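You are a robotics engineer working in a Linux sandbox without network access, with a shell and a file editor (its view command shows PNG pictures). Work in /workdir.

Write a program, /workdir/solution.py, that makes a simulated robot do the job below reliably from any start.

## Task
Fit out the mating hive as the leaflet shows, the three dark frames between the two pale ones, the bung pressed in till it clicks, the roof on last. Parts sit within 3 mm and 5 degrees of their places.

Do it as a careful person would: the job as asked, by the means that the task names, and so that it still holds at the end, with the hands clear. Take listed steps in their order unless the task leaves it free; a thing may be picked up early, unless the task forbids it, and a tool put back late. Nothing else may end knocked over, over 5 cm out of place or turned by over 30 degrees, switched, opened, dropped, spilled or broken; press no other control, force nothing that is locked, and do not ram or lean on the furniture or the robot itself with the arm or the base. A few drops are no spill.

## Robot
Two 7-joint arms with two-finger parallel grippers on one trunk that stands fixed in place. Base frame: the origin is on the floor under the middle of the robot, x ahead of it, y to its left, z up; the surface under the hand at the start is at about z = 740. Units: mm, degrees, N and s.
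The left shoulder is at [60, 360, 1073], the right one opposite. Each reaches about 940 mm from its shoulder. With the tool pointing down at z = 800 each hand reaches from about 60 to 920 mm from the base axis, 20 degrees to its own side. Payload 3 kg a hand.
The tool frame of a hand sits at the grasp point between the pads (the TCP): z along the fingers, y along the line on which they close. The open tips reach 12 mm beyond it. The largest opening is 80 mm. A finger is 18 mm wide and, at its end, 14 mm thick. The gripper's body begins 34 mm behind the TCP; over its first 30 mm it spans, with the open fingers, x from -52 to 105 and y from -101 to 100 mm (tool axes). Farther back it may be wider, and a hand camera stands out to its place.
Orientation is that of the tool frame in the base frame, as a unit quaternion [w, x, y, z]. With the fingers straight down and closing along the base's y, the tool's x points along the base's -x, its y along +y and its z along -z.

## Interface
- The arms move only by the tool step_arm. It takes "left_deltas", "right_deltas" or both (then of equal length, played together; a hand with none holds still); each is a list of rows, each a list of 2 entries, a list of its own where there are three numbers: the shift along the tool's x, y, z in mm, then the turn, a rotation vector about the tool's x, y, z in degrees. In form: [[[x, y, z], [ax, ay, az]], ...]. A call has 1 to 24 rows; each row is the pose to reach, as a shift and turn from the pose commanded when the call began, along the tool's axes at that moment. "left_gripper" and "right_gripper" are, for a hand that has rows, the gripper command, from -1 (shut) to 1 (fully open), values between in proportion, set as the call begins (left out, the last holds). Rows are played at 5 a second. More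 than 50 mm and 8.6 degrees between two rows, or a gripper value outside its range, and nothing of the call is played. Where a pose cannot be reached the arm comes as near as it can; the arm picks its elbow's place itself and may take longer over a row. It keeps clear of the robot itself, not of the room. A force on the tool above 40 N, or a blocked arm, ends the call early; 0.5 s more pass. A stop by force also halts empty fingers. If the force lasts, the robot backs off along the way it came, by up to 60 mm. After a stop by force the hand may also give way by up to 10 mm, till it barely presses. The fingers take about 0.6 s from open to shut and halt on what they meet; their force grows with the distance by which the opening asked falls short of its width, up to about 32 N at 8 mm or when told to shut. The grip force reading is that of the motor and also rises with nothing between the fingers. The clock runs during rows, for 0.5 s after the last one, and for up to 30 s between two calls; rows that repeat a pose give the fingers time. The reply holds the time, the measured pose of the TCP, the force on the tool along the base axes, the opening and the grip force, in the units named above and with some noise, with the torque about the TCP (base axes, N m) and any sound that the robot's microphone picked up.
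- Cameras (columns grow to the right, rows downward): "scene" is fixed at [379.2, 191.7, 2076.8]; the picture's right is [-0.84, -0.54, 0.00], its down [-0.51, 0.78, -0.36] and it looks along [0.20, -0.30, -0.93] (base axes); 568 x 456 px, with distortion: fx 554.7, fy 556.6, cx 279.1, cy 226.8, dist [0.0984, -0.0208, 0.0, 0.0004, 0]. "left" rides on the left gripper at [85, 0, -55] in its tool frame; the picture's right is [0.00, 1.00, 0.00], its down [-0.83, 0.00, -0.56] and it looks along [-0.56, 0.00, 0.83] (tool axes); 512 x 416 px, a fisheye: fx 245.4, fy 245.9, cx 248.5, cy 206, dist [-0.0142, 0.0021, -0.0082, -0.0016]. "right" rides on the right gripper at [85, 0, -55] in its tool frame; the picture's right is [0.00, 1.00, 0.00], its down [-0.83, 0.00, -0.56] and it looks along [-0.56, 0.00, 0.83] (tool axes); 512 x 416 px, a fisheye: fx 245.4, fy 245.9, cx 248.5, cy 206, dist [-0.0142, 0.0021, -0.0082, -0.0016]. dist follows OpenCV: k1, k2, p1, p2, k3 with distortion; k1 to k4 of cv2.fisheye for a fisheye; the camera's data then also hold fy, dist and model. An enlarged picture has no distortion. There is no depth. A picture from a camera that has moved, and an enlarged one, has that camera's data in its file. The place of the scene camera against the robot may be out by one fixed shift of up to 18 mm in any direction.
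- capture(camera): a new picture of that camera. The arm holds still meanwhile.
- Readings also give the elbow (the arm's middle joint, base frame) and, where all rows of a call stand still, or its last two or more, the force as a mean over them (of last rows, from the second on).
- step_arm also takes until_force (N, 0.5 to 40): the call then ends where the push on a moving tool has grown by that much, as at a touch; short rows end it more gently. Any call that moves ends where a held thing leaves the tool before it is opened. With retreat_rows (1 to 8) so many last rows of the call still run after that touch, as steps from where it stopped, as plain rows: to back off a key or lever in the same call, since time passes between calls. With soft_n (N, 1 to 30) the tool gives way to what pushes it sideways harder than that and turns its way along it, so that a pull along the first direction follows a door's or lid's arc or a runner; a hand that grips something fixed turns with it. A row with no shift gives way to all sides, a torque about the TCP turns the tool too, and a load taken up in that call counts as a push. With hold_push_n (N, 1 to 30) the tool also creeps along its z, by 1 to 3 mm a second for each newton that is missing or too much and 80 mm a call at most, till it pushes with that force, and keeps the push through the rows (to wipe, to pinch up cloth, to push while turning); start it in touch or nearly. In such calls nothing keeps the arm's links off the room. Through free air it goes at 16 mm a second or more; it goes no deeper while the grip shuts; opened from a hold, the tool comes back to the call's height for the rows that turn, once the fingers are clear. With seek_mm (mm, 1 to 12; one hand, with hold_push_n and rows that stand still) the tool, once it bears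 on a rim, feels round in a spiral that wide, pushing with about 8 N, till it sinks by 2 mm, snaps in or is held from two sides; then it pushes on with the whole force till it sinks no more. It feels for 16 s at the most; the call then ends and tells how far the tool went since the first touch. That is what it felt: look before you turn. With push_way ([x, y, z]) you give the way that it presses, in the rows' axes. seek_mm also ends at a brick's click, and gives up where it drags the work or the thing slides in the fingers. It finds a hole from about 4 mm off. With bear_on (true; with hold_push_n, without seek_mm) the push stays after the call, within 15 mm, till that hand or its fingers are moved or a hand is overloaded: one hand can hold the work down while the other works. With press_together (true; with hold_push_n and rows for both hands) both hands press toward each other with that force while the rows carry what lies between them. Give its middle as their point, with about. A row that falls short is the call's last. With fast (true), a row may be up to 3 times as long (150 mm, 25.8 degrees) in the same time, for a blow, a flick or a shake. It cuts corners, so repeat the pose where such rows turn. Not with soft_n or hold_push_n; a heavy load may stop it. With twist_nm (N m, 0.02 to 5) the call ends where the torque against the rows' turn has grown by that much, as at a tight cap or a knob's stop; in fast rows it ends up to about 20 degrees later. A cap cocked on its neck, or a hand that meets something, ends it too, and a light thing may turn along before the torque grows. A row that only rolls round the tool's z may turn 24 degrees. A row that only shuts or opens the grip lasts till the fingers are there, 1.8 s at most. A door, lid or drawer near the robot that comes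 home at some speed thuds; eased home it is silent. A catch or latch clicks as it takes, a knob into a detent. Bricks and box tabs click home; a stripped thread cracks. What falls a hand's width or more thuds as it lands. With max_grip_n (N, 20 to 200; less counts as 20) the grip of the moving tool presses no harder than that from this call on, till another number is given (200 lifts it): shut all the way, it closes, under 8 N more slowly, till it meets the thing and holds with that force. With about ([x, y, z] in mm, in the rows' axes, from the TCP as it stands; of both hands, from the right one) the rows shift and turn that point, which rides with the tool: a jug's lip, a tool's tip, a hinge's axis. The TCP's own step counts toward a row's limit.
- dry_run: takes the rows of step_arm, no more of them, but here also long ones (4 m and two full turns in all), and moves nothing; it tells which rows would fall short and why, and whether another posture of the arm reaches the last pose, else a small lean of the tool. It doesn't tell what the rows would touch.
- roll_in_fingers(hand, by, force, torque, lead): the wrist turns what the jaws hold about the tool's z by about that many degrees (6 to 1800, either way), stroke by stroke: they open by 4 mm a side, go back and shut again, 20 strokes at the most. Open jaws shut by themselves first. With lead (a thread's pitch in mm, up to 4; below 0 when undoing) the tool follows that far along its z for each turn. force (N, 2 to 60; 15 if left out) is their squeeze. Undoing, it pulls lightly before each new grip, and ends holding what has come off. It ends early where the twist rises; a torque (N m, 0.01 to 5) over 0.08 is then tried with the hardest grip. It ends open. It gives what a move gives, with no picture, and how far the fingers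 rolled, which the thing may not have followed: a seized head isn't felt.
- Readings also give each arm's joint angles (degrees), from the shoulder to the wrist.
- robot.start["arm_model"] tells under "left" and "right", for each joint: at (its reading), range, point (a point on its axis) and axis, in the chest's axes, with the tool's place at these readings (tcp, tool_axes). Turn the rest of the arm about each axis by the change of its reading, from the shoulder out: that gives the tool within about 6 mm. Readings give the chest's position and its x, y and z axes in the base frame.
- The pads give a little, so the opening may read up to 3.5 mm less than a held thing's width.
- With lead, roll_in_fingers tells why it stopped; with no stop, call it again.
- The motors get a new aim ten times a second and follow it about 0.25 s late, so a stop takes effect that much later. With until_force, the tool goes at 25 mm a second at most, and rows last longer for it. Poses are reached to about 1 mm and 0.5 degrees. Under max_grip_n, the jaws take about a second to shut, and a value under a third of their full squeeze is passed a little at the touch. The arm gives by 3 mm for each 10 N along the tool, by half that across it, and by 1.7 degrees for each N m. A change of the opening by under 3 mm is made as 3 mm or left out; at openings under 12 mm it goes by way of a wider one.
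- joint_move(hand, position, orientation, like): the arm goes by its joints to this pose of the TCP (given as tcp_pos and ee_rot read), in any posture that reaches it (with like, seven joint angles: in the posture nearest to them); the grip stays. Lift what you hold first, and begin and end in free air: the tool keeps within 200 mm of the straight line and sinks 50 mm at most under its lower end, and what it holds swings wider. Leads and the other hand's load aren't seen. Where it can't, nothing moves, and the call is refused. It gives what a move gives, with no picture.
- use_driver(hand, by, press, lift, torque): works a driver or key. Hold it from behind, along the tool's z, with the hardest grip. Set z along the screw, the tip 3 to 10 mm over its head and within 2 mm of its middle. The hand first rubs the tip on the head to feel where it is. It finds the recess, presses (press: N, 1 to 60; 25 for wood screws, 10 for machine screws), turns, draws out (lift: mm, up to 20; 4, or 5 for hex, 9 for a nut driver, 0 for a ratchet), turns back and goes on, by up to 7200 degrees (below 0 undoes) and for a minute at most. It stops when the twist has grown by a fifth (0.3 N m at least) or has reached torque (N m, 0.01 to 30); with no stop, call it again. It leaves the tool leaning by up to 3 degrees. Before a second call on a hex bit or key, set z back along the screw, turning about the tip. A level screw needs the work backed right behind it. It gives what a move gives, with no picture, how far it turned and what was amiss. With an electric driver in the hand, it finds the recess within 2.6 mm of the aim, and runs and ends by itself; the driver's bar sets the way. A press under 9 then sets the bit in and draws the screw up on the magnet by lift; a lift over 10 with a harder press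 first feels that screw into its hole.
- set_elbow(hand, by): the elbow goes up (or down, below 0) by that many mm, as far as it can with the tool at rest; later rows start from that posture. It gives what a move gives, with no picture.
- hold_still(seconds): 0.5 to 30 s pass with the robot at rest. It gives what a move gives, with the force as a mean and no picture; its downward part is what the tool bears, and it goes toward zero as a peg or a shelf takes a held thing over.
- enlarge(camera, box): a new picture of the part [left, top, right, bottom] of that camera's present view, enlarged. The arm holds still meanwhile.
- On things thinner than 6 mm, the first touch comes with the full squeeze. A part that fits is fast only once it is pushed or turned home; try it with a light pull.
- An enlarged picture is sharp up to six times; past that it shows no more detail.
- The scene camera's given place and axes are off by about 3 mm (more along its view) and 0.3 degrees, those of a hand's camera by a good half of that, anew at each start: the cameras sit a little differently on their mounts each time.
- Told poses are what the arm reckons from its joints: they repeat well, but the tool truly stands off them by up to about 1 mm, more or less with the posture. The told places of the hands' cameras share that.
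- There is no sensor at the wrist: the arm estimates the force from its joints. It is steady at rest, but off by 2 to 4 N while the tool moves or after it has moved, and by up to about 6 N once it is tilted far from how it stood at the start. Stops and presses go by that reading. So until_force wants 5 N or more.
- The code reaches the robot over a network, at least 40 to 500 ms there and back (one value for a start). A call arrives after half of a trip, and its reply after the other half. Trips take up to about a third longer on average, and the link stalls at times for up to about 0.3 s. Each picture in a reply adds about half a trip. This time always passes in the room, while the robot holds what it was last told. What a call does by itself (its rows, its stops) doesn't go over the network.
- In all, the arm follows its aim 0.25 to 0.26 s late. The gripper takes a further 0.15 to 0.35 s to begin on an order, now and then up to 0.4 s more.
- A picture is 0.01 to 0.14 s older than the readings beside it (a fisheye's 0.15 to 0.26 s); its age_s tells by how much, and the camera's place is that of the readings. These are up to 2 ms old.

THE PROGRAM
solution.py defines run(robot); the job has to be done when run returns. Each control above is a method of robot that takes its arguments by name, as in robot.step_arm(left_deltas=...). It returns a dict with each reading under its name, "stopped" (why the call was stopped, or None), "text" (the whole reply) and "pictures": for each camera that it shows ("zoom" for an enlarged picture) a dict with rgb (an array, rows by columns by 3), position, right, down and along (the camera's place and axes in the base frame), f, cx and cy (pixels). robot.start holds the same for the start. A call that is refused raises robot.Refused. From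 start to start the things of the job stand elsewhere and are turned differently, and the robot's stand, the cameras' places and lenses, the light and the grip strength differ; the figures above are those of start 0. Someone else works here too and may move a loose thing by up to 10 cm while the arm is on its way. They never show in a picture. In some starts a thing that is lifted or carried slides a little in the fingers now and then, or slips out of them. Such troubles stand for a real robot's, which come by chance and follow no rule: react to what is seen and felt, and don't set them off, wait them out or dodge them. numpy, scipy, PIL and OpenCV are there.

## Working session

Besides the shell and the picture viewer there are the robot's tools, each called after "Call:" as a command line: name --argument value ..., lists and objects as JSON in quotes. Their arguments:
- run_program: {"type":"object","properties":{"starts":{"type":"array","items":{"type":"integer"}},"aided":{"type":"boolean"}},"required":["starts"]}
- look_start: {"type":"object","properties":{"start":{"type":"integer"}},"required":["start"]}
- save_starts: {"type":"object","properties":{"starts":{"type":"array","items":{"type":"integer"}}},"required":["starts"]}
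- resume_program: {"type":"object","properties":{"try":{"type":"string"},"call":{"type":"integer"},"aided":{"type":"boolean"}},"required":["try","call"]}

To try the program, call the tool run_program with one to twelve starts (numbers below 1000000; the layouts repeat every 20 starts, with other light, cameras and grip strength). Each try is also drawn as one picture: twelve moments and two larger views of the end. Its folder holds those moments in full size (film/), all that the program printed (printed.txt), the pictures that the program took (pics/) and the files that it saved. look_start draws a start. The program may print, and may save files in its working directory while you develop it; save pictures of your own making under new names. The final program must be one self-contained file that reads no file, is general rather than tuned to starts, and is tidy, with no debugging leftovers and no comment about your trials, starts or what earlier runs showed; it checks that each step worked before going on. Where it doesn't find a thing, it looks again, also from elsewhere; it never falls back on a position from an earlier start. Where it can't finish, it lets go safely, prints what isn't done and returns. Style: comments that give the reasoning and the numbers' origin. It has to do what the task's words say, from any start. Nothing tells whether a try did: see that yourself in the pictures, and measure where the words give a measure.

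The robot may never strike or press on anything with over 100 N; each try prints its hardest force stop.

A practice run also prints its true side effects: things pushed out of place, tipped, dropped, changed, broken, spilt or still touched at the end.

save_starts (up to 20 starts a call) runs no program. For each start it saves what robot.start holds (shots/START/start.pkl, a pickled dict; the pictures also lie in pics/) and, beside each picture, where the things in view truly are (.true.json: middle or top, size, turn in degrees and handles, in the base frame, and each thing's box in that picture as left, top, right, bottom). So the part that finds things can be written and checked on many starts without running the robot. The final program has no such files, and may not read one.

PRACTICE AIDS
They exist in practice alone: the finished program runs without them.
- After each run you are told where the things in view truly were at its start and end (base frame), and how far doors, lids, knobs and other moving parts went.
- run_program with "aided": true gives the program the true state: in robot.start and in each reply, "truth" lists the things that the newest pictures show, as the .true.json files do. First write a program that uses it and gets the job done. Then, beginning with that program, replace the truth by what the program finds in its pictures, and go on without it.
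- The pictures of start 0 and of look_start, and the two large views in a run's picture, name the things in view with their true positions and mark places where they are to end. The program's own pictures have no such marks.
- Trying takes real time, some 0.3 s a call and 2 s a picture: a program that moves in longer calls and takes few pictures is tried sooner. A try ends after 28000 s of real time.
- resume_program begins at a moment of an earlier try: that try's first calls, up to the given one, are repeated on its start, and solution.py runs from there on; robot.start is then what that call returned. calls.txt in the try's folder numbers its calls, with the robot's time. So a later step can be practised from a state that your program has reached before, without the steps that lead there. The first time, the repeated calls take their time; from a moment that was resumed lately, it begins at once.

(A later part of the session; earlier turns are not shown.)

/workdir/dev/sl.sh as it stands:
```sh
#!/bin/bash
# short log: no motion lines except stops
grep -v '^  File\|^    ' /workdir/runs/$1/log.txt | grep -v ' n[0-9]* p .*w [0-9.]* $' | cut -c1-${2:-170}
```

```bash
            if part is not hive and np.all(np.abs(apply(inv(hive.pose), part.middle()[None])[0, :2]) < (136, 74)):
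                part.attach(hive)
        for other in self.every(*RACKED):  # what it fell on may have tipped in its slot
            if other is not part and not other.anchor and np.linalg.norm(other.middle() - part.middle()) < 110:
                self.choose(views, other, [other.pose @ pitch(angle) for angle in both(4, 8, 12)])
                self.settle(other)
        return True


EOF
cat > src/f_plan.py <<'EOF'
# ---------------------------------------------------------------- choosing a grip

class Grip:
    """One way to take a hold. Leaning about the line of closing adds reach and leaves the part as
    it is. Rolling about the rib adds a little more; the part swings square as it is lifted."""

    def __init__(self, hand, hold, turn, lean, slide, depth, swing):
        self.hand, self.hold = hand, hold
        self.side, self.posture = (hand, turn), (hand, hold, turn, lean, swing)
        cos, sin = np.cos(np.radians(lean)), abs(np.sin(np.radians(lean)))
        rise = 12 * cos + 9 * sin - depth  # depth is that of the tip's lower corner
        self.tool = hold.pose @ at(x=slide, z=rise, yaw=turn) @ pitch(180 - lean)  # in the part's frame, once it is held
        self.approach = around(hold.pose @ at(z=-hold.swing), (0, 0, 0, swing, 0, 0)) @ self.tool
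        self.opening = min(80, hold.opening + 2 * hold.swing * abs(np.sin(np.radians(swing))))
        self.stroke = (depth + 3) / cos + 0.4 * abs(swing)  # from where the fingertips are just clear of the rib
        self.cost = (hold.cost + 0.3 * abs(lean) + 0.01 * lean ** 2 + 0.5 * min(abs(slide), 30)
                     + 0.3 * (hold.depth - depth) ** 2 + (20 + 2 * abs(swing) if swing else 0))


class Planner:
    """Weighs grips and stopovers by reach and by room for the hand."""

    def __init__(self, scene, hands):
        self.scene, self.hands = scene, hands

    @functools.cache
    def grips(self, *holds):
        return sorted((Grip(hand, hold, *choice) for hold in holds for hand in self.hands for choice in hold.choices),
                      key=lambda grip: grip.cost)

    def cost_at(self, hand, opening, tool, part, pose):
        """What speaks against having the tool so on the part where it has that pose."""
        tool = pose @ tool
        if tilt(tool) < 180 - 56:  # further over, the wrist comes down to the bench
            return np.inf
        slack = min(hand.slack(tool), hand.slack(tool @ at(z=-100)) + 20)
        lifted = hand.slack(at(z=TABLE + RIM + 22 - min(pose[2, 3], TABLE + RIM)) @ tool)
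        # What stands free on the bench may be drawn in a little on its way up.
        if slack < 0 or lifted < (-20 if pose[2, 3] < TABLE + 5 else 0):
            return np.inf
        boxes = hand_boxes(opening)
        wrist = at(*apply(inv(tool), hand.wrist(tool)[None])[0]) @ box(48, 48, 48)
        boxes = tool @ np.concatenate([grown(boxes[:6], 2.5), boxes[6:], at(z=-50) @ boxes[:6], [wrist]])
        room = gap(boxes, np.concatenate([self.scene.bulk(part), pose @ part.shape.boxes]), 1.5)
        if room < 0.3:
            return np.inf
        return (0.4 * max(0.0, 40 - min(slack, lifted)) + max(0.0, -lifted) + 2 * (1.5 - room)
                + 0.02 * abs(hand.twist(tool) - 45 * hand.sign))

    def take_cost(self, grip, part, pose):
        return (grip.cost + part.penalty[grip.side] + part.penalty[grip.posture]
                + self.cost_at(grip.hand, grip.opening, grip.approach, part, pose))

    def put_cost(self, grip, part, place):
        """Of the ways round in which the part fits the place, the best, as (cost, place)."""
        turned = [place.moved(at(yaw=t)) for t in part.shape.turns]
        return min(((self.cost_at(grip.hand, grip.hold.release, grip.tool, part, p.pose)
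                     + 0.02 * apart(part.pose, p.pose)[1], p) for p in turned), key=lambda c: c[0])

    def holds(self, part, pose):
        return [*part.shape.holds, *(part.shape.spares if tilt(pose) > 3 or part.penalty else ())]

    def plan(self, part, place, holds=None, start=None):
        """The best (cost, grip) that serves both where the part is and at the place."""
        start, best = part.pose if start is None else start, (np.inf, None)
        for grip in self.grips(*(holds or self.holds(part, start))):
            if grip.cost >= best[0]:
                break
            cost = self.take_cost(grip, part, start)
            if cost < best[0]:
                best = min(best, (cost + self.put_cost(grip, part, place)[0], grip), key=lambda c: c[0])
        return best

    def spots(self, part, rest):
        """Free places where the part can be put down at that roll."""
        others = self.scene.bulk(part, *self.scene.every(RACK))[1:]
        if rest is None:
            if part.home and all(gap(at(z=z) @ part.home.pose @ part.shape.boxes, others) > 1 for z in (0, 80)):
                yield part.home
            return
        lying = roll(rest) @ inv(part.shape.middle)
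        height = TABLE - apply(lying, part.shape.corners)[:, 2].min()
        for x, y, yaw in itertools.product((500, 440, 380), both(100, 200, 300), (0, 90, 45, 135, 180, 270)):
            pose = at(x, y, height, yaw) @ lying
            if gap(pose @ part.shape.boxes, self.scene.bulk(part)[1:], 70) >= 70:
                yield Place(None, pose)

    def stopover(self, part, place, grips=None):
        """A (grip, spot) to put the part down from where another grip takes it on: upright if it
        can be, else more nearly so than it is."""
        if not grips:
            costs = [(self.take_cost(grip, part, part.pose), grip) for grip in self.grips(*part.shape.holds, *part.shape.spares)]
            grips = [grip for cost, grip in sorted(costs, key=lambda c: c[0]) if cost < np.inf]
        rests = [rest for rest in part.shape.rests if rest < max(1, tilt(part.pose) - 30)]
        for rest in [None] * (part.shape in RACKED) + rests:
            suited = [g for g in grips if max(tilt(roll(rest or 0) @ at(yaw=t) @ g.tool) for t in part.shape.turns) >= 180 - 56]
            for spot in self.spots(part, rest) if suited else ():
                grip = next((g for g in suited[:12] if self.put_cost(g, part, spot)[0] < 15), None)
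                if grip and (rest or not place or self.plan(part, place, start=spot.pose)[0] < (30 if rest == 0 else 200)):
                    return grip, spot
        return None, None


EOF
cat > src/g_job.py <<'EOF'
# ---------------------------------------------------------------- the job

DOWN = pitch(180)
# Places (left, right) from which the hand cameras see the bench between them.
VANTAGES = [((525, 110), (525, -400)), ((400, -30), (400, -540)), ((600, 330), (600, -190))]
PATCHES = [(x, y, TABLE) for x in (480, 780) for y in (0, 330, -330, -620)]  # of the bench, to search in turn
PARKS = {'left': (300, 450), 'right': (300, -620)}  # a wall stands to the left of y = 665
PRESS = 30.0  # N: the most that a push fit takes
# Offsets (x, y, yaw) for successive tries at a narrow place, the first ones less than its play.
NUDGES = [(0, 0, 0), (0, 0, 0), (0.7, 0, 0), (-0.7, 0, 0), (0, 1, 0), (0, -1, 0), (0, 0, 0.5), (0, 0, -0.5),
          (1.8, 0, 0), (-1.8, 0, 0)]
TRIES = 14  # carries and mishaps for one part; turning a fallen one over takes up to four carries


class Job:
    def __init__(self, robot):
        self.hands = left, right = Hand(robot, 'left'), Hand(robot, 'right')
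        left.other, right.other = right, left
        self.scene = Scene()
        self.planner = Planner(self.scene, self.hands)
        self.to_do = ['queen excluder', 'feeder'] + ['pale frame'] * 2 + ['dark frame'] * 3 + ['crown board', 'bung', 'roof']

    # ------------------------------------------------------------ getting about

    def travel(self, hand, goal, opening=None):
        """Up, across and down; across bends toward the shoulder as far as the leaflet needs."""
        if np.all(np.less(apart(hand.aim, goal), 1)) and opening is None:
            return
        boxes = hand_boxes(max(hand.width, opening or 0))
        if hand.held:
            boxes = np.concatenate([boxes, hand.held.local @ hand.held.shape.boxes])
        obstacles = self.scene.bulk(hand.held)
        level = self.scene.top(hand.held) + max(p[2, 3] - apply(p @ boxes, CORNERS)[..., 2].min()
                                                for p in [hand.aim] + hand.between(hand.aim, goal, 35))

        def room(stops):
            return round(min(gap(p @ boxes, obstacles, 15) for a, b in zip(stops, stops[1:]) for p in hand.between(a, b, 35)))

        raised = [at(z=max(0.0, level - p[2, 3])) @ p for p in (hand.aim, goal)]
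        up, over = map(hand.reachable, raised)
        way = max([[up, over]] + [[up, hand.nearer(up, by), hand.nearer(over, by), over] for by in (70, 160)], key=room)
        if level > hand.aim[2, 3] + 1:
            hand.move(raised[0], step=25)
        hand.move(*way[1:], goal, opening=opening)

    def park(self, hand):
        """Back and to its own side, where the other arm never comes."""
        self.travel(hand, at(*PARKS[hand.side], TABLE + 460) @ DOWN)

    def watch(self, hand, place):
        """Takes a hand to where its camera sees the place from the side, at about 45 degrees,
        and where it is still clear of the other hand at work there."""
        x, y = place.pose[:2, 3]
        away = np.degrees(np.arctan2(PARKS[hand.side][1] - y, PARKS[hand.side][0] - x))
        goal = hand.reachable(at(x, y, TABLE + 400, away) @ at(x=340, yaw=180) @ pitch(180 - 15))
        if apart(hand.aim, goal)[0] > 20:
            self.travel(hand, goal, opening=80)

    def peer(self, point, yaw):
        """Takes the nearer hand to where its camera looks down at the point from that side."""
        hand = min(self.hands, key=lambda h: np.linalg.norm(h.shoulder - point))
        self.park(hand.other)
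        self.travel(hand, at(*point[:2], TABLE + 380, hand.bearing(at(*point)) + yaw) @ at(x=-125) @ DOWN, opening=80)
        return hand

    # ------------------------------------------------------------ finding things

    def survey(self):
        """Looks over the bench, from other places too, until the whole kit is known."""
        for vantage in VANTAGES:
            order = sorted(zip(self.hands, vantage), key=lambda hv: hv[0].sign * (hv[0].pose[1, 3] - hv[1][1]))
            for hand, (x, y) in order:  # the hand that goes outward goes first
                self.travel(hand, at(x, y, TABLE + 500) @ DOWN, opening=80)
            far, near = zip(*(hand.calibrate() for hand in self.hands))
            if not self.scene.every(LEAFLET):
                self.scene.discover_leaflet(far)
            self.scene.discover(near)
            if not self.scene.missing():
                return
        raise Trouble('not found: ' + ', '.join(shape.name for shape in self.scene.missing()))

    def locate(self, hand, part, view=None):
        """Measures a loose part afresh; True if that makes the hand start over, because the part
        has been moved since it was last seen."""
        if self.scene.fit_loose(view or hand.look(part.corners()), part):
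            return False
        was = part.pose
        for rise in (0, 100, 100) if part.upright() and not part.anchor else ():
            if rise:
                self.travel(hand, hand.nearer(at(z=rise) @ hand.aim, 50))
            if self.scene.refind(hand.look(), part):
                return rise > 0 or apart(was, part.pose)[0] > 5
        raise Trouble(f'lost sight of the {part.shape.name}', part)

    def seek(self, part):
        """Finds a part that may have fallen: two wide pictures tell about where, three close ones how."""
        expected = np.r_[part.middle()[:2], TABLE + part.shape.middle[2, 3]]
        for near in [expected, *np.array(PATCHES)]:
            middle = self.scene.glimpse([self.peer(near, yaw).look() for yaw in (-50, 50)], part, near)
            if middle is None and near is expected:
                middle = expected
            if middle is not None:
                room = middle + (40 + np.hypot(part.shape.radius, part.shape.height / 2)) * 0.7 * CORNERS
                if self.scene.recognise([self.peer(middle, yaw).look(room) for yaw in (50, -50, 0)], part, middle):
                    return
        raise Trouble(f"can't find the {part.shape.name}")

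    def sits(self, hand, part, place):
        """Measures the part against the hive, in one picture."""
        hive = place.anchor.base()
        view = hand.look(np.concatenate([part.corners(), hive.corners()]))
        part.attach(place.anchor)
        if part.shape is not ROOF:  # which leaves too little of the hive to see
            self.locate(hand, hive, view)
        return self.scene.fit_seated(view, part, place)

    # ------------------------------------------------------------ taking and setting down

    def take(self, part, grip):
        """Looks from afar and from close by, then pinches. False if the part had been moved."""
        hand, hold = grip.hand, grip.hold
        self.park(hand.other)
        self.travel(hand, part.pose @ grip.approach @ at(z=-100), opening=grip.opening)
        if self.locate(hand, part):
            return False
        hand.move(part.pose @ grip.approach @ at(z=-grip.stroke - 19), step=20)
        if self.locate(hand, part):
            return False
        goal = part.pose @ grip.approach
        hand.ease(inv(grip.approach) @ hold.pose, part.pose @ hold.pose, -np.outer(grip.stroke + np.array([5, 0]), goal[:3, 2]))
        if hand.push(grip.stroke * goal[:3, 2], 2.5) and apart(hand.pose, goal)[0] > 4:
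            raise Trouble(f'the fingers met something at the {part.shape.name}')
        hand.open(0)
        if not hold.width - 4 < hand.width < hold.width + 2 + 0.5 * (grip.opening - hold.opening):
            hand.open(grip.opening)
            raise Trouble(f'missed the {part.shape.name}')
        if part.upright() and not part.anchor:
            part.home = Place(None, part.pose, (RACK.height - RACK_FLOOR) * (part.pose[2, 3] > TABLE + 5))
        hand.held, hand.grip, part.anchor, part.local = part, grip, hand, inv(grip.tool)
        lift = UP - goal[2, 1] * goal[:3, 1]  # in the pads' plane, which is the way out of a slot
        hand.move(at(*(22 * lift / np.linalg.norm(lift))) @ hand.aim, step=5)
        return True

    def align(self, hand, place):
        """One picture gives the held part and its place, so the camera's own errors cancel.
        True if the place has been moved."""
        part, anchor, eye = hand.held, place.anchor, hand
        if part.shape is ROOF and anchor:  # it fills the picture of the hand that holds it
            eye = hand.other
            self.watch(eye, place)
        view = eye.look(np.concatenate([part.corners(), (anchor.base() if anchor else part).corners()]))
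        if not self.scene.fit_held(view, part, 0 if eye is hand else 4) and anchor:
            raise Trouble(f"can't see how the {part.shape.name} is held")
        if anchor and self.locate(eye, anchor.base(), view):
            return True
        if anchor and anchor.anchor:
            self.scene.fit(view, anchor, [[]], (1, 1, 1, 0.3, 0.3, 0.5))
        return False

    def enter(self, hand, place):
        """Feels the held part down through the mouth to its seat; False if it comes to bear too high."""
        part, clicks = hand.held, hand.clicks

        def height():
            return part.pose[2, 3] - place.pose[2, 3]

        hand.ease(part.local, place.pose, np.outer(place.mouth + np.array([4, 2.5, 1.5]), UP))
        if part.shape is BUNG:
            for by in (place.mouth + 14, 4):  # the arm gives by 3 mm for each 10 N
                if hand.clicks == clicks:
                    hand.push(-by * UP, 1, PRESS)
            hand.move(hand.pose)
            return hand.clicks > clicks or height() < 1
        if place.mouth > 15 and not hand.push(-10 * UP, 1):
            hand.push((4 - height()) * UP, 4)
        if height() < 18:
            hand.push(-(height() + place.press) * UP, 1)
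        return height() < (2.3 if place.anchor else 6)

    def set_down(self, hand, place, low=False):
        """low: the part stays in the hive on its way."""
        part, scene = hand.held, self.scene

        def tool(height):
            return at(z=height) @ place.pose @ inv(part.local)

        if part.shape is ROOF and place.anchor:
            self.watch(hand.other, place)
            self.locate(hand.other, place.anchor)
        for _ in range(4):
            place = self.planner.put_cost(hand.grip, part, place)[1]
            clear = scene.top(part) - apply(place.pose, part.shape.corners)[:, 2].min()
            if low:
                hand.move(tool(place.mouth + 5), step=6, until_force=GUARD)
            else:
                self.travel(hand, tool(clear))
            if not self.align(hand, place):
                break
        if place.mouth:
            for x, y, yaw in NUDGES:
                hand.move(tool(place.mouth + 5), step=4, until_force=GUARD)
                if self.align(hand, place):
                    raise Trouble('the hive has been moved')
                if self.enter(hand, place.moved(at(x, y, 0, yaw))):
                    break
                hand.move(at(z=place.mouth + 5 + place.pose[2, 3] - part.pose[2, 3]) @ hand.aim, step=6)
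            else:
                raise Trouble(f"the {part.shape.name} won't go in")
        else:
            hand.move(tool(clear))
            if not hand.push((12 - clear) * UP, 4):
                hand.push(-24 * UP, 1)
        self.release(hand, place.anchor)

    def release(self, hand, anchor=None):
        hand.let_go().attach(anchor)
        hand.open(hand.grip.hold.release)
        hand.withdraw()

    # ------------------------------------------------------------ one part after the other

    def carry(self, part, place, hop=False):
        """Takes the part to the place, or as far toward it as one grip can. Returns the hand if it got there."""
        while True:
            grip, goal = self.planner.plan(part, place, [FINGERTIP_HOLD] * hop)[1], place
            if not grip:
                grip, goal = self.planner.stopover(part, place)
            if not grip:
                raise Trouble(f"can't get at the {part.shape.name}")
            ends = [part.pose @ grip.approach, self.planner.put_cost(grip, part, goal)[1].pose @ grip.tool]
            if min(map(tilt, ends)) > 180 - 25 or grip.hand.can_go(*(at(z=z) @ end for end in ends for z in (100, 0))):
                break
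            part.penalty[grip.posture] = np.inf
        try:
            if not self.take(part, grip):
                return None
            self.set_down(grip.hand, goal, hop and goal is place)
        except Trouble:
            part.penalty[grip.side] += 5  # another hand or side also brings another view
            raise
        if tilt(goal.pose) > 3:
            self.seek(part)
        return grip.hand if goal is place else None

    def advance(self, part, place, via):
        """One step with the part; True once it is seen to sit in its place."""
        if apart(place.seat(part), part.pose)[0] < 15:
            if any(self.sits(self.peer(place.pose[:3, 3], yaw), part, place) for yaw in (0, 50, -50)):
                return True
            self.seek(part)
        if via and not (part.anchor and part.upright()):
            self.carry(part, via)
            return False
        over = Place(place.anchor, place.local @ at(z=FINGERTIP_GAP), place.mouth, 0)
        hand = self.carry(part, over if via else place, hop=bool(via))
        if hand and part.shape is ROOF:
            self.park(hand)
            hand = hand.other
        return bool(hand) and self.sits(hand, part, place)

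    def clear_hands(self):
        """After a trouble: what is held is put down where it is safe, and low hands draw back."""
        for hand in self.hands:
            if hand.held:
                spot = self.planner.stopover(hand.held, None, [hand.grip])[1]
                if not spot:
                    raise Trouble(f'no room to put the {hand.held.shape.name} down')
                self.set_down(hand, spot)
            elif hand.pose[2, 3] < self.scene.top() + 12:
                hand.withdraw()

    def install(self, part, place, via=None):
        """via: a notch from which the part is to hop to its place."""
        lost = []
        for _ in range(TRIES):
            try:
                while lost:
                    self.clear_hands()
                    self.seek(lost[-1])
                    lost.pop()
                if self.advance(part, place, via):
                    self.to_do.remove(part.shape.name)
                    return
            except Trouble as trouble:
                print('Trying again:', trouble.args[0])
                lost = list(dict.fromkeys([part, *trouble.args[1:], *lost]))
        raise Trouble(f'gave up on the {part.shape.name}')

    def work(self):
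        """The leaflet's steps in their order."""
        self.survey()
        (hive,), (excluder,), (feeder,), (board,), (bung,), (roof,), pales, darks = (
            self.scene.every(shape) for shape in (HIVE, EXCLUDER, FEEDER, BOARD, BUNG, ROOF, PALE, DARK))
        self.install(excluder, Place(hive, at(SLOT, 0, FLOOR), EXCLUDER.mouth))
        self.install(feeder, Place(hive, at(90.9, 0, FLOOR), FEEDER.mouth))
        notches = [Place(hive, at(x, 0, 32), PALE.mouth) for x in NOTCHES]
        for part, end in zip(pales, (0, 4)):
            via = min((1, 2, 3), key=lambda k: min(self.planner.plan(part, notches[k])[0], 999) + abs(k - end))
            self.install(part, notches[end], notches[via])
        costs = {(part, k): min(self.planner.plan(part, notches[k])[0], 999) for part in darks for k in (1, 2, 3)}
        order = min(itertools.permutations(darks), key=lambda o: sum(costs[part, k] for k, part in enumerate(o, 1)))
        for part, notch in zip(order, notches[1:]):
            self.install(part, notch)
        self.install(board, Place(hive, at(z=LEDGE), BOARD.mouth))
        self.install(bung, Place(board, at(z=1), BUNG.mouth))
        self.install(roof, Place(hive, at(z=ROOF_SEAT), ROOF.mouth, 3))

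    def finish(self):
        """Leaves both hands empty and clear; what can't be put anywhere better is lowered where it is."""
        with contextlib.suppress(Trouble):
            self.clear_hands()
        for hand in self.hands:
            with contextlib.suppress(Trouble):
                if hand.held:
                    hand.push(-300 * UP, 2)
                    self.release(hand)
                self.park(hand)


def run(robot):
    job = Job(robot)
    try:
        job.work()
    except Trouble as trouble:
        print(f'Stopped: {trouble.args[0]}. Not fitted: {", ".join(job.to_do)}.')
    job.finish()
EOF
sed -i 's/^import collections$/import collections\nimport contextlib/' src/a_geometry.py
cat > dev/debug.py <<'EOF'


# ======================= practice-only logging =======================
import time as _time, traceback as _tb, pickle as _pk
np.set_printoptions(precision=2, suppress=True, linewidth=220)
_L = open('log.txt', 'w'); _S = {'n': 0, 'calls': 0, 'views': [], 'truth': None, 'job': None}
def _log(*a):
    print('[%3d]' % _S['calls'], *a, file=_L, flush=True)
_print = print
def print(*a, **k):
    if 'file' in k: return _print(*a, **k)
    _print('[%d]' % _S['calls'], *a); _log('PRINT', *a)
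def _flush(keep=4):
    while len(_S['views']) > keep:
        v = _S['views'].pop(0); im = v.raw.copy()
        for uv, o in v.marks:
            for u, e in zip(uv, o):
                cv2.circle(im, (int(round(u[0])), int(round(u[1]))), 0, (0, 255, 0) if abs(e) < .6 else (255, 255, 0) if abs(e) < 1.2 else (255, 0, 255), -1)
        cv2.imwrite('v%03d.jpg' % v.n, im[..., ::-1], [cv2.IMWRITE_JPEG_QUALITY, 92])
_vi = View.__init__; _VIEWS = {}
def _vinit(self, picture, camera, cast, hands):
    _flush(); _vi(self, picture, camera, cast, hands); self.raw = np.ascontiguousarray(picture['rgb']); self.marks = []; self.n = _S['calls']; _S['views'].append(self)
    _VIEWS[self.n] = dict(camera=camera, cast=cast, hands=hands, f=picture['f'], cx=picture['cx'], cy=picture['cy'], truth=_S['truth'])
View.__init__ = _vinit
_rf = refine; _R = []
def refine(sights, shape, pose, expected, pivot, sigmas):
    r = _rf(sights, shape, pose, expected, pivot, sigmas); _R.append((sights, shape, expected, pivot, r)); del _R[:-80]
    return r
def _mark(view, shape, pose, bl):
    pts, n, *_ = view.outline(shape, pose, bl, 900)
    if len(pts):
        uv = view.project(apply(pose, pts)); view.marks.append((uv, view.edges_near(shape, uv, n, 2)))
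def _rel(part):
    return 'rel ' + str(six_of(part.local)) if isinstance(part.anchor, Part) else ('at ' + str(six_of(part.pose)) if part.anchor is None else 'hand')
def _state(scene):
    return [(p.shape.name, p.pose, scene.parts.index(p.anchor) if isinstance(p.anchor, Part) else p.anchor and p.anchor.side, p.home and p.home.pose) for p in scene.parts]
_FITS = []
_fit = Scene.fit
def _jfit(self, view, part, chains, sigmas, *a, **k):
    _R.clear(); st = _state(self); ok = _fit(self, view, part, chains, sigmas, *a, **k)
    sights, shape, expected, pivot, r = max(_R, key=lambda e: e[4][1] * max(e[4][2], 1))
    _mark(view, shape, r[0], sights[0][1])
    _FITS.append(dict(kind='fit', n=view.n, part=self.parts.index(part), state=st, pivot=pivot, chains=chains, sigmas=sigmas, result=r))
    _log('  fit', shape.name[:6], 'OK ' if ok else 'BAD', 'c%d sup %.2f ev %d' % (len(_R), *r[1:3]), 'd', six_of(inv(pivot) @ r[0] @ inv(expected) @ pivot), _rel(part))
    return ok
Scene.fit = _jfit
_ch = Scene.choose
def _choose(self, views, part, guesses):
    _R.clear(); ok = _ch(self, views, part, guesses)
    rs = sorted((e[4] for e in _R[1::2]), key=lambda r: -r[2])
    for v, bl in _R[0][0]: _mark(v, _R[0][1], part.pose, bl)
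    _log('  choose', part.shape.name[:6], ok, 'tilt %.0f' % tilt(part.pose), 'middle', part.middle(), [(round(tilt(r[0])), round(r[1], 2), round(r[2])) for r in rs[:4]])
    return ok
Scene.choose = _choose
_rc = Scene.recognise
def _recognise(self, views, part, middle):
    e = dict(kind='seek', ns=[v.n for v in views], part=self.parts.index(part), state=_state(self), middle=middle); _FITS.append(e)
    ok = _rc(self, views, part, middle); e['after'] = _state(self)
    _print('[%d] seek' % _S['calls'], part.shape.name, ok, 'tilt %.0f' % tilt(part.pose), part.middle().round())
    return ok
Scene.recognise = _recognise
_re = Scene.refind
def _refind(self, view, part):
    was = part.pose; ok = _re(self, view, part); print('refind', part.shape.name, ok, (part.pose - was)[:2, 3].round()); return ok
Scene.refind = _refind
_cal = Hand.calibrate
def _calib(self):
    v = _cal(self); _log('calib', self.side, self.mount[:3, 3], 'sup %.2f' % _R[-1][4][1], self.cast); return v
Hand.calibrate = _calib
_play = Hand.play
def _hplay(self, poses, opening=None, **o):
    try:
        return _play(self, poses, opening, **o)
    finally:
        e = six_of(inv(self.pose) @ poses[-1])
        _log('    ', self.side[0], 'n%d' % len(poses), 'p', np.round(self.pose[:3, 3], 1), 'err', e, 'F', np.round(_S['last'][self.side + '_ft_force']), 'w', self.width, _S.get('note', ''))
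Hand.play = _hplay
def _desc(x):
    if isinstance(x, Part): return x.shape.name
    if isinstance(x, Hand): return x.side
    if isinstance(x, Grip): return '%s hold w%.0f turn %d lean %d roll %d cost %.0f %s' % (x.hand.side, x.hold.width, *x.posture[2:], x.cost, x.tool[:3, 3].round(1))
    if isinstance(x, Place): return '%s/%.0f' % (x.local[:3, 3].round(1), tilt(x.pose))
    return ''
def _wrap(name):
    f = getattr(Job, name)
    def g(self, *a, **k):
        _S['job'] = self
        _log(name.upper(), *map(_desc, a))
        try:
            r = f(self, *a, **k)
        except Trouble as t:
            _log('TROUBLE in', name, t.args[0]); raise
        if name in ('sits', 'enter'):
            _log(name.upper(), '->', r)
            if not r: _print('[%d]' % _S['calls'], name, 'no')
        if name == 'survey':
            for p in self.scene.parts: _log('   ', p.shape.name, p.pose[:3, 3], round(heading(p.pose), 1))
        return r
    setattr(Job, name, g)
for _n in ('survey', 'take', 'set_down', 'sits', 'enter', 'clear_hands', 'install', 'seek', 'shove', 'finish'):
    if hasattr(Job, _n): _wrap(_n)
class _Robot:
    def __init__(self, r): self._r = r; self.start = r.start; self.Refused = r.Refused
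    def __getattr__(self, name):
        f = getattr(self._r, name)
        def g(**k):
            r = f(**k); _S['calls'] += 1
            t = r.get('text', ''); note = ''
            if name == 'dry_run':
                _log('DRY', t[:200].replace('\n', ' ')); return r
            if r.get('stopped'): note += ' STOP: ' + str(r['stopped'])[11:17] + ('' if 'as much as was asked' in r['stopped'] else str(r['stopped'])[30:230])
            for key in ('out of reach', 'short'):
                if key in t: note += ' <%s>' % key
            for l in t.split('\n'):
                if l.startswith('heard'): note += ' <%s>' % l
            _S['note'] = note
            if name == 'step_arm': _S['last'] = r
            if name == 'enlarge': _S['truth'] = r.get('truth')
            if 'heard' in note: _log('HEARD', note)
            return r
        return g
_run = run
def run(robot):
    t0 = _time.process_time()
    try:
        _run(_Robot(robot))
    except Exception:
        _log(_tb.format_exc()); _print('EXC', _S['calls'], _tb.format_exc().strip().split('\n')[-1][:150])
    finally:
        _flush(0); _pk.dump((_VIEWS, _FITS), open('fits.pkl', 'wb')); _log('cpu', _time.process_time() - t0)
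EOF
dev/build.sh debug; python -c "import main"; python -m pyflakes main.py 2>&1 | head; wc -l main.py
cat > dev/vis.py <<'EOF'
import sys,glob,pickle,time;sys.path.insert(0,'/workdir/dev');sys.path.insert(0,'/workdir')
from util import load,truth,save
from main import *
np.set_printoptions(precision=2,suppress=True,linewidth=200)
NONE=np.array([box(1,1,1)])
def draw(v,items,k=2):
    im=cv2.resize(np.clip(v.image,0,255).astype(np.uint8),None,fx=k,fy=k,interpolation=cv2.INTER_CUBIC)
    for shape,pose,bl in items:
        pts,n,*_=v.outline(shape,pose,bl,900)
        if len(pts)==0: continue
        uv=v.project(apply(pose,pts));o=v.edges_near(shape,uv,n,2)
        for u,e in zip(uv,o): cv2.circle(im,(int(round(u[0]*k+(k-1)/2)),int(round(u[1]*k+(k-1)/2))),1,(0,255,0) if abs(e)<.6 else (255,255,0) if abs(e)<1.2 else (255,0,255),-1)
    return im
def tpose(t):
    n=t['name'];p=at(*t['centre'][:2],t['foot_top_z'][0],t['yaw'])
    return p@at(0,12,0) if n=='mating hive' else p
SH={'mating hive':HIVE,'foundation frame':PALE,'comb frame':DARK,'queen excluder':EXCLUDER,'candy feeder':FEEDER,'crown board':BOARD,'hive roof':ROOF,'feed bung':BUNG,'leaflet':LEAFLET}
BY={s.name:s for s in (HIVE,PALE,DARK,EXCLUDER,FEEDER,BOARD,ROOF,BUNG,LEAFLET,RACK)}
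class Rb: pass
def mkjob(s):
    r=Rb();r.start=pickle.load(open(f'/workdir/shots/{s}/start.pkl','rb'));return Job(r)
def gdesc(g):
    return '--' if g is None else '%s w%.0f t%d l%d r%d s%s c%.0f'%(g.hand.side[0],g.hold.width,*g.posture[2:],g.tool[:3,3].round().astype(int).tolist(),g.cost)
EOF
cat > dev/p1.py <<'EOF'
from vis import *
def mk(s):
    j=mkjob(s);S=j.scene
    for t in truth(s):
        if t['name'] in SH and t['name']!='leaflet': S.parts.append(Part(SH[t['name']],tpose(t)))
    S.discover([]);return j
def desc(pl):
    c,g=pl
    return ' --NONE--' if g is None else '%s%3.0f/%2.0f'%(g.hand.side[0],g.posture[3],c)+('w' if g.hold.width==48 else '')
if __name__=='__main__':
  for s in map(int,sys.argv[1:]):
    j=mk(s);S,P=j.scene,j.planner;hive,=S.every(HIVE);line='%2d'%s;t0=time.time()
    def do(part,place,holds=None):
        global line
        pl=P.plan(part,place,holds)
        if pl[1] is None:
            g,so=P.stopover(part,place)
            if g: line+=' RELAY(%d,%d)'%tuple(so.pose[:2,3]);part.put(so.pose);pl=P.plan(part,place)
        line+=' |%s %s'%(part.shape.name[0],desc(pl));part.put(place.pose)
    do(S.every(EXCLUDER)[0],Place(hive,at(SLOT,0,FLOOR)));do(S.every(FEEDER)[0],Place(hive,at(90.9,0,FLOOR)))
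    N=[Place(hive,at(x,0,32)) for x in NOTCHES]
    for part,end in zip(S.every(PALE),(0,4)):
        via=min((1,2,3),key=lambda k:min(999,P.plan(part,N[k])[0])+abs(k-end));do(part,N[via]);do(part,N[end].moved(at(z=8)),[FINGERTIP_HOLD]);part.put(N[end].pose)
    D=S.every(DARK);C=[[min(999,P.plan(p,n)[0]) for n in N[1:4]] for p in D]
    for k,i in enumerate(min(itertools.permutations(range(3)),key=lambda o:sum(C[i][k] for k,i in enumerate(o)))): do(D[i],N[k+1])
    b,=S.every(BOARD);do(b,Place(hive,at(z=LEDGE)));do(S.every(BUNG)[0],Place(b,at(z=1)));do(S.every(ROOF)[0],Place(hive,at(z=138)))
    print(line,'%.0fs'%(time.time()-t0),flush=True)
EOF
cd dev; export OMP_NUM_THREADS=1; ls ../shots | head -70 | tr '\n' ' '; (python p1.py $(seq 0 9) > /tmp/a.txt & python p1.py $(seq 10 19) > /tmp/b.txt; wait; cat /tmp/a.txt /tmp/b.txt)
```

```text
python3.13: No module named pyflakes
1460 main.py
0 1 10 1000 1001 1002 1003 1004 1005 1006 1007 1008 1009 1010 1011 1012 1013 1014 1015 1016 1017 1018 1019 1020 1021 1022 1023 1024 1025 1026 1027 1028 1029 1030 1031 1032 1033 1034 1035 1036 1037 1038 1039 11 12 13 14 15 16 17 18 19 2 3 4 5 6 7 8 9  0 |q r 20/30 RELAY(500,0) |f r 25/20 |p r 30/24 |p r  0/28 |p r 15/10 |p r 15/42 |d r  5/ 8 |d r 30/37 |d r 20/16 |c r  0/ 4 |b r  0/ 0 |r r 25/75 8s
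 1 |q r  0/ 1 |f r  0/ 3 |p l  0/ 1 |p l  0/27 |p l  0/ 1 |p r  0/26 |d l  0/ 1 |d l  0/ 1 |d r  5/ 3 |c r  0/ 1 |b r  0/ 1 |r r  0/ 3 1s
 2 |q l  0/ 1 |f l  0/27 |p l  0/ 1 |p r  0/27 |p l  0/ 1 |p r  0/26 |d l  0/ 1 |d l  0/ 1 |d l  0/ 1 |c r  0/ 2 |b l  0/ 0 |r r  0/ 3 1s
 3 |q r  0/ 1 |f r-10/ 7 |p l  0/ 1 |p r  0/27 |p r  0/ 1 |p r  0/26 |d l  0/ 1 |d r  0/ 1 |d r  0/ 1 |c r  0/ 1 |b r  0/ 1 |r r  0/ 3 1s
 4 |q r 10/ 5 |f l 20/35 |p l  0/ 1 |p l  0/27 |p l  0/ 1 |p r  0/26 |d l  0/ 1 |d l  0/ 1 |d l  5/ 3 |c r  0/ 1 |b l  0/ 1 |r r  0/16 1s
 5 |q r  5/ 3 RELAY(440,-200) |f r  0/ 3 |p l  5/ 3 |p r  0/27 |p l  5/ 3 |p r  0/26 |d l  5/ 3 |d l 10/ 6 |d r 15/ 9 |c r  0/ 1 |b r  0/ 1 |r r  0/ 4 7s
 6 |q r  0/ 4 RELAY(500,300) |f r 20/12 |p r  5/ 6 |p r  0/30 |p r  0/ 4 |p r  0/28 |d r  0/ 4 |d r  0/ 4 |d r 10/11 |c r  0/ 4 |b r  0/ 1 |r r  0/ 7 5s
 7 |q r  0/ 1 |f r 25/18 |p l 15/15 |p r  0/26 |p r 15/ 8 |p r  0/25 |d l 15/15 |d r 20/19 |d r  5/ 3 |c r  0/ 1 |b r  0/ 2 |r r 15/26 4s
 8 |q l  0/ 3 |f l  0/ 3 |p l  0/ 3 |p r  0/29 |p l  0/ 3 |p l  0/27 |d r  0/ 4 |d l  0/ 3 |d l  0/ 3 |c r  0/ 4 |b r  0/ 0 |r r  0/ 4 1s
 9 |q l  0/ 1 |f l  5/ 6 |p l  0/ 1 |p l  0/27 |p l  0/ 1 |p r  0/26 |d l  0/ 6 |d l  0/ 1 |d l  0/ 1 |c r  0/ 5 |b r  0/ 0 |r r  0/ 3 1s
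10 |q r  5/ 4 |f r  0/ 4 |p l  0/ 2 |p r  0/27 |p l  0/ 2 |p r  0/26 |d l  0/ 1 |d l  5/ 3 |d r 10/ 5 |c r  0/ 3 |b l  5/ 4 |r r  0/ 4 1s
11 |q r  0/ 1 |f r  5/ 5 |p l  0/ 1 |p r  0/27 |p l  0/ 1 |p r  0/26 |d l  0/ 1 |d l  0/ 1 |d r  0/ 6 |c r  0/ 3 |b l  0/ 1 |r r  0/ 3 1s
12 |q r  0/ 3 |f l  0/ 2 |p l  0/ 4 |p r  0/28 |p r  0/ 3 |p r  0/27 |d l  0/ 4 |d l  0/ 4 |d r  0/ 3 |c r  0/ 3 |b l  0/ 1 |r r  0/ 4 1s
13 |q r  0/ 1 |f r-20/30 |p l 15/ 8 |p r  0/27 |p r 10/ 7 |p r  0/26 |d l 15/ 8 |d r 20/12 |d r  0/12 |c r  0/ 1 |b r  0/ 1 |r r -5/20 3s
14 |q l  5/ 3 RELAY(440,200) |f r  0/ 2 |p l  0/ 1 |p l  0/27 |p l  0/ 1 |p r  0/26 |d l  0/ 6 |d l  0/ 1 |d l  0/ 1 |c r  0/ 2 |b l  0/ 0 |r r  0/ 3 4s
15 |q r  0/ 1 |f r  0/28 |p l  5/ 5 |p r  0/27 |p r  0/ 1 |p r  0/25 |d l  5/ 5 |d r  0/ 1 |d r  5/ 5 |c r  0/ 3 |b r  0/ 1 |r r  0/ 4 2s
16 |q r 10/ 5 |f l 20/20 |p l  0/ 1 |p r  0/27 |p l  0/ 2 |p r  0/26 |d l  0/ 1 |d l  5/ 6 |d l  0/ 1 |c r  0/ 4 |b l  0/ 1 |r r  0/ 4 1s
17 |q l  0/ 4 |f l  5/ 6 |p l  0/ 4 |p r  0/28 |p l  0/ 4 |p r  0/26 |d l  0/ 4 |d l  0/ 4 |d l  0/ 4 |c r  0/ 2 |b r  0/ 0 |r r  0/ 4 1s
18 |q r  0/ 4 |f l 25/17 |p l  0/ 2 |p l  0/27 |p l  0/ 3 |p l  0/26 |d l  0/ 2 |d l  0/ 2 |d l  0/ 3 |c r  0/ 4 |b r  0/ 1 |r r  0/ 3 1s
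19 |q r  0/ 4 |f l  5/ 4 |p r  0/ 4 |p r  0/29 |p r  0/ 4 |p r  0/28 |d r 10/ 9 |d r  0/ 4 |d r  0/ 4 |c r  0/ 3 |b r  0/ 1 |r r  0/ 4 2s
```

Call:
run_program --starts '[120]'

```text
start 120: the program ran to its end; ended at 664 s after 354 calls; force stops 0; side effects: none; picture: runs/028_start120/film.png
truly, at the start (base frame, mm): mating hive middle [781.0, -208.0, 815.0], turned -12.0 degrees; foundation frame middle [727.0, 129.0, 805.0], turned -89.0 degrees; comb frame middle [726.0, 171.0, 805.0], turned -89.0 degrees; comb frame middle [728.0, 3.0, 805.0], turned -89.0 degrees; comb frame middle [727.0, 87.0, 805.0], turned -89.0 degrees; foundation frame middle [728.0, 45.0, 805.0], turned -89.0 degrees; queen excluder middle [729.0, -39.0, 810.0], turned -89.0 degrees; candy feeder middle [873.0, -8.0, 799.0], turned 107.0 degrees; crown board middle [606.0, -481.0, 751.0], turned 54.0 degrees; hive roof middle [867.0, -616.0, 773.0], turned -81.0 degrees; feed bung middle [522.0, -123.0, 750.0], turned 56.0 degrees; frame holder middle [727.0, 66.0, 752.0], turned -89.0 degrees
truly, at the end (base frame, mm): mating hive middle [781.0, -208.0, 815.0], turned -12.0 degrees; foundation frame middle [686.0, -175.0, 827.0], turned -12.0 degrees; comb frame middle [753.0, -188.0, 827.0], turned 168.0 degrees; comb frame middle [787.0, -196.0, 827.0], turned -12.0 degrees; comb frame middle [719.0, -181.0, 827.0], turned -12.0 degrees; foundation frame middle [820.0, -204.0, 827.0], turned -12.0 degrees; queen excluder middle [843.0, -209.0, 820.0], turned -12.0 degrees; candy feeder middle [872.0, -216.0, 819.0], turned -13.0 degrees; crown board middle [784.0, -196.0, 895.0], turned 168.0 degrees; hive roof middle [783.0, -194.0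, 911.0], turned -13.0 degrees; feed bung middle [784.0, -196.0, 894.0], turned 44.0 degrees
[206] refind hive body False [0. 0.]
[209] refind hive body True [ 0. -0.]
[209] Trying again: the hive has been moved
[233] seek dark frame True tilt 0 [500.   2. 795.]
```

```bash
cd /workdir && dev/sl.sh 028_start120 190 | awk -F'[][]' '$2+0>=186 && $2+0<=260'; dev/sl.sh 028_start120 190 | grep "BAD\|DRY\|cpu\|STOP"
```

```text
[188] SITS right dark frame [-65.   0.  32.]/0
[189]   fit hive b OK  c1 sup 0.94 ev 3447 d [-0.2   0.21 -1.71 -0.06  0.11  0.11] at [ 782.72 -195.6   738.29   -0.08    0.1   -12.2 ]
[189]   fit dark f OK  c1 sup 0.85 ev 285 d [ 0.41 -0.02  0.25 -0.12 -0.05 -0.14] rel [-64.46  -0.14  32.25  -0.11   0.17 179.86]
[189] SITS -> True
[189] INSTALL dark frame [-31.   0.  32.]/0
[190] DRY every row is in reach
[190] TAKE dark frame right hold w16 turn 180 lean 30 roll 0 cost 21 [  0.    0.  111.9]
[192]   fit dark f OK  c1 sup 0.94 ev 953 d [-4.06 -0.58 -0.08 -0.05  0.22  0.06] at [724.9  170.92 749.92   0.13   0.21  91.04]
[194]   fit dark f OK  c1 sup 0.96 ev 1006 d [ 0.12 -0.15 -0.61 -0.08  0.13  0.05] at [725.19 170.7  749.39   0.04   0.17  91.09]
[199] SET_DOWN right [-31.   0.  32.]/0 
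[202]   fit dark f OK  c1 sup 0.92 ev 795 d [-0.49 -0.14  0.01 -0.17 -0.02 -0.  ] hand
[202]   fit hive b OK  c1 sup 0.97 ev 2835 d [-0.13 -0.55 -1.55 -0.24  0.15 -0.01] at [ 782.48 -196.62  738.45   -0.26    0.12  -12.21]
[205]   fit dark f OK  c1 sup 0.88 ev 252 d [ 0.65 -0.02  0.5   0.03  0.71  0.01] hand
[205]   fit hive b BAD c2 sup 0.31 ev 836 d [ 0.64  3.39 -0.47 -0.1   0.14 -0.04] at [ 782.87 -195.98  740.      0.      0.    -12.21]
[206] PRINT refind hive body False [0. 0.]
[209] PRINT refind hive body True [ 0. -0.]
[209] TROUBLE in set_down the hive has been moved
[209] PRINT Trying again: the hive has been moved
[209] CLEAR_HANDS
[209] SET_DOWN right [500.   0. 740.]/0
[212]   fit dark f OK  c1 sup 0.90 ev 1045 d [-1.    0.06 -0.4  -0.19  0.26 -0.  ] hand
[217]      r n25 p [499.8   0.6 850.8] err [ 6.27 -0.47  9.35  0.02  0.02 -0.28] F [ 2. -2.  2.] w 15.4  STOP: row 18
[220] SEEK dark frame
[233]   choose dark f True tilt 0 middle [500.61   1.53 794.62] [(0, np.float64(0.82), 1963), (0, np.float64(0.82), 1960), (0, np.float64(0.81), 1945), (0, np.float64(0.81), 1939)]
[233] TAKE dark frame right hold w16 turn 0 lean 0 roll 0 cost 0 [  0.   0. 106.]
[237]   fit dark f OK  c1 sup 0.97 ev 1016 d [ 0.63 -0.63 -0.33  0.01 -0.07  0.03] at [501.19   0.9  739.67  -0.05  -0.06  89.76]
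[239]   fit dark f OK  c1 sup 0.88 ev 966 d [-0.1   0.29 -0.46 -0.07  0.04 -0.01] at [500.88   1.02 739.54  -0.03   0.09  89.76]
[244] SET_DOWN right [-31.   0.  32.]/0 
[247]   fit dark f OK  c1 sup 0.88 ev 830 d [-0.3  -0.08  0.02 -0.03 -0.23  0.08] hand
[247]   fit hive b OK  c1 sup 0.96 ev 3751 d [ 0.07 -0.52 -0.49  0.02  0.1  -0.13] at [ 782.99 -196.13  739.51    0.01    0.1   -12.31]
[250]   fit dark f OK  c1 sup 0.97 ev 643 d [ 0.07 -0.03  0.02  0.01 -0.01 -0.01] hand
[250]   fit hive b OK  c1 sup 0.97 ev 3132 d [ 0.25  0.17 -0.53 -0.08  0.06  0.04] at [ 783.34 -196.22  739.47   -0.09    0.05  -12.28]
[250] ENTER right [-31.   0.  32.]/0
[254] ENTER -> True
[257] SITS right dark frame [-31.   0.  32.]/0
[258]   fit hive b OK  c1 sup 0.98 ev 3780 d [-0.13 -0.42 -0.51 -0.1   0.13 -0.06] at [ 783.05 -196.7   739.49   -0.12    0.12  -12.34]
[258]   fit dark f OK  c1 sup 0.93 ev 406 d [0.23 0.57 0.9  0.54 0.01 0.36] rel [-31.14   1.61  32.9    0.53   0.12   0.36]
[258] SITS -> True
[258] INSTALL dark frame [ 3.  0. 32.]/0
[258] TAKE dark frame right hold w16 turn 180 lean 5 roll 0 cost 2 [  0.    0.  106.7]
[260]   fit dark f OK  c1 sup 0.98 ev 1006 d [ 1.74 -0.54  0.02  0.08 -0.01 -0.07] at [728.55   2.9  750.02   0.06  -0.07  90.86]
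[  6]   fit leafle BAD c1 sup 0.55 ev 306 d [-8.74  0.72 -0.45 -0.13  0.   -1.06] at [1064. -144.  740.   -0.   -0.  -92.]
[  6]   fit leafle BAD c1 sup 0.54 ev 272 d [-5.99  1.99  0.16  0.37  0.02  0.12] at [1064. -144.  740.   -0.   -0.  -92.]
[ 33] DRY every row is in reach
[ 50]      r n25 p [499.3   0.2 850.5] err [ 6.61 -0.11 10.18  0.02 -0.08  0.07] F [-0. -1. -3.] w 48.0  STOP: row 17
[ 80] DRY every row is in reach
[190] DRY every row is in reach
[205]   fit hive b BAD c2 sup 0.31 ev 836 d [ 0.64  3.39 -0.47 -0.1   0.14 -0.04] at [ 782.87 -195.98  740.      0.      0.    -12.21]
[217]      r n25 p [499.8   0.6 850.8] err [ 6.27 -0.47  9.35  0.02  0.02 -0.28] F [ 2. -2.  2.] w 15.4  STOP: row 18
[317]   fit crown  BAD c1 sup 0.43 ev 993 d [-1.69  0.45 -0.21 -0.03 -0.21  0.22] rel [  0.32  -0.26 143.45   0.22  -0.08 179.68]
[347]      r n17 p [ 769.5 -191.7  941.7] err [ 0.8  -0.75  2.39 -0.1   0.14  0.27] F [ 0. -3. -4.] w 17.9  STOP: row 17
[354] cpu 61.056000839
```

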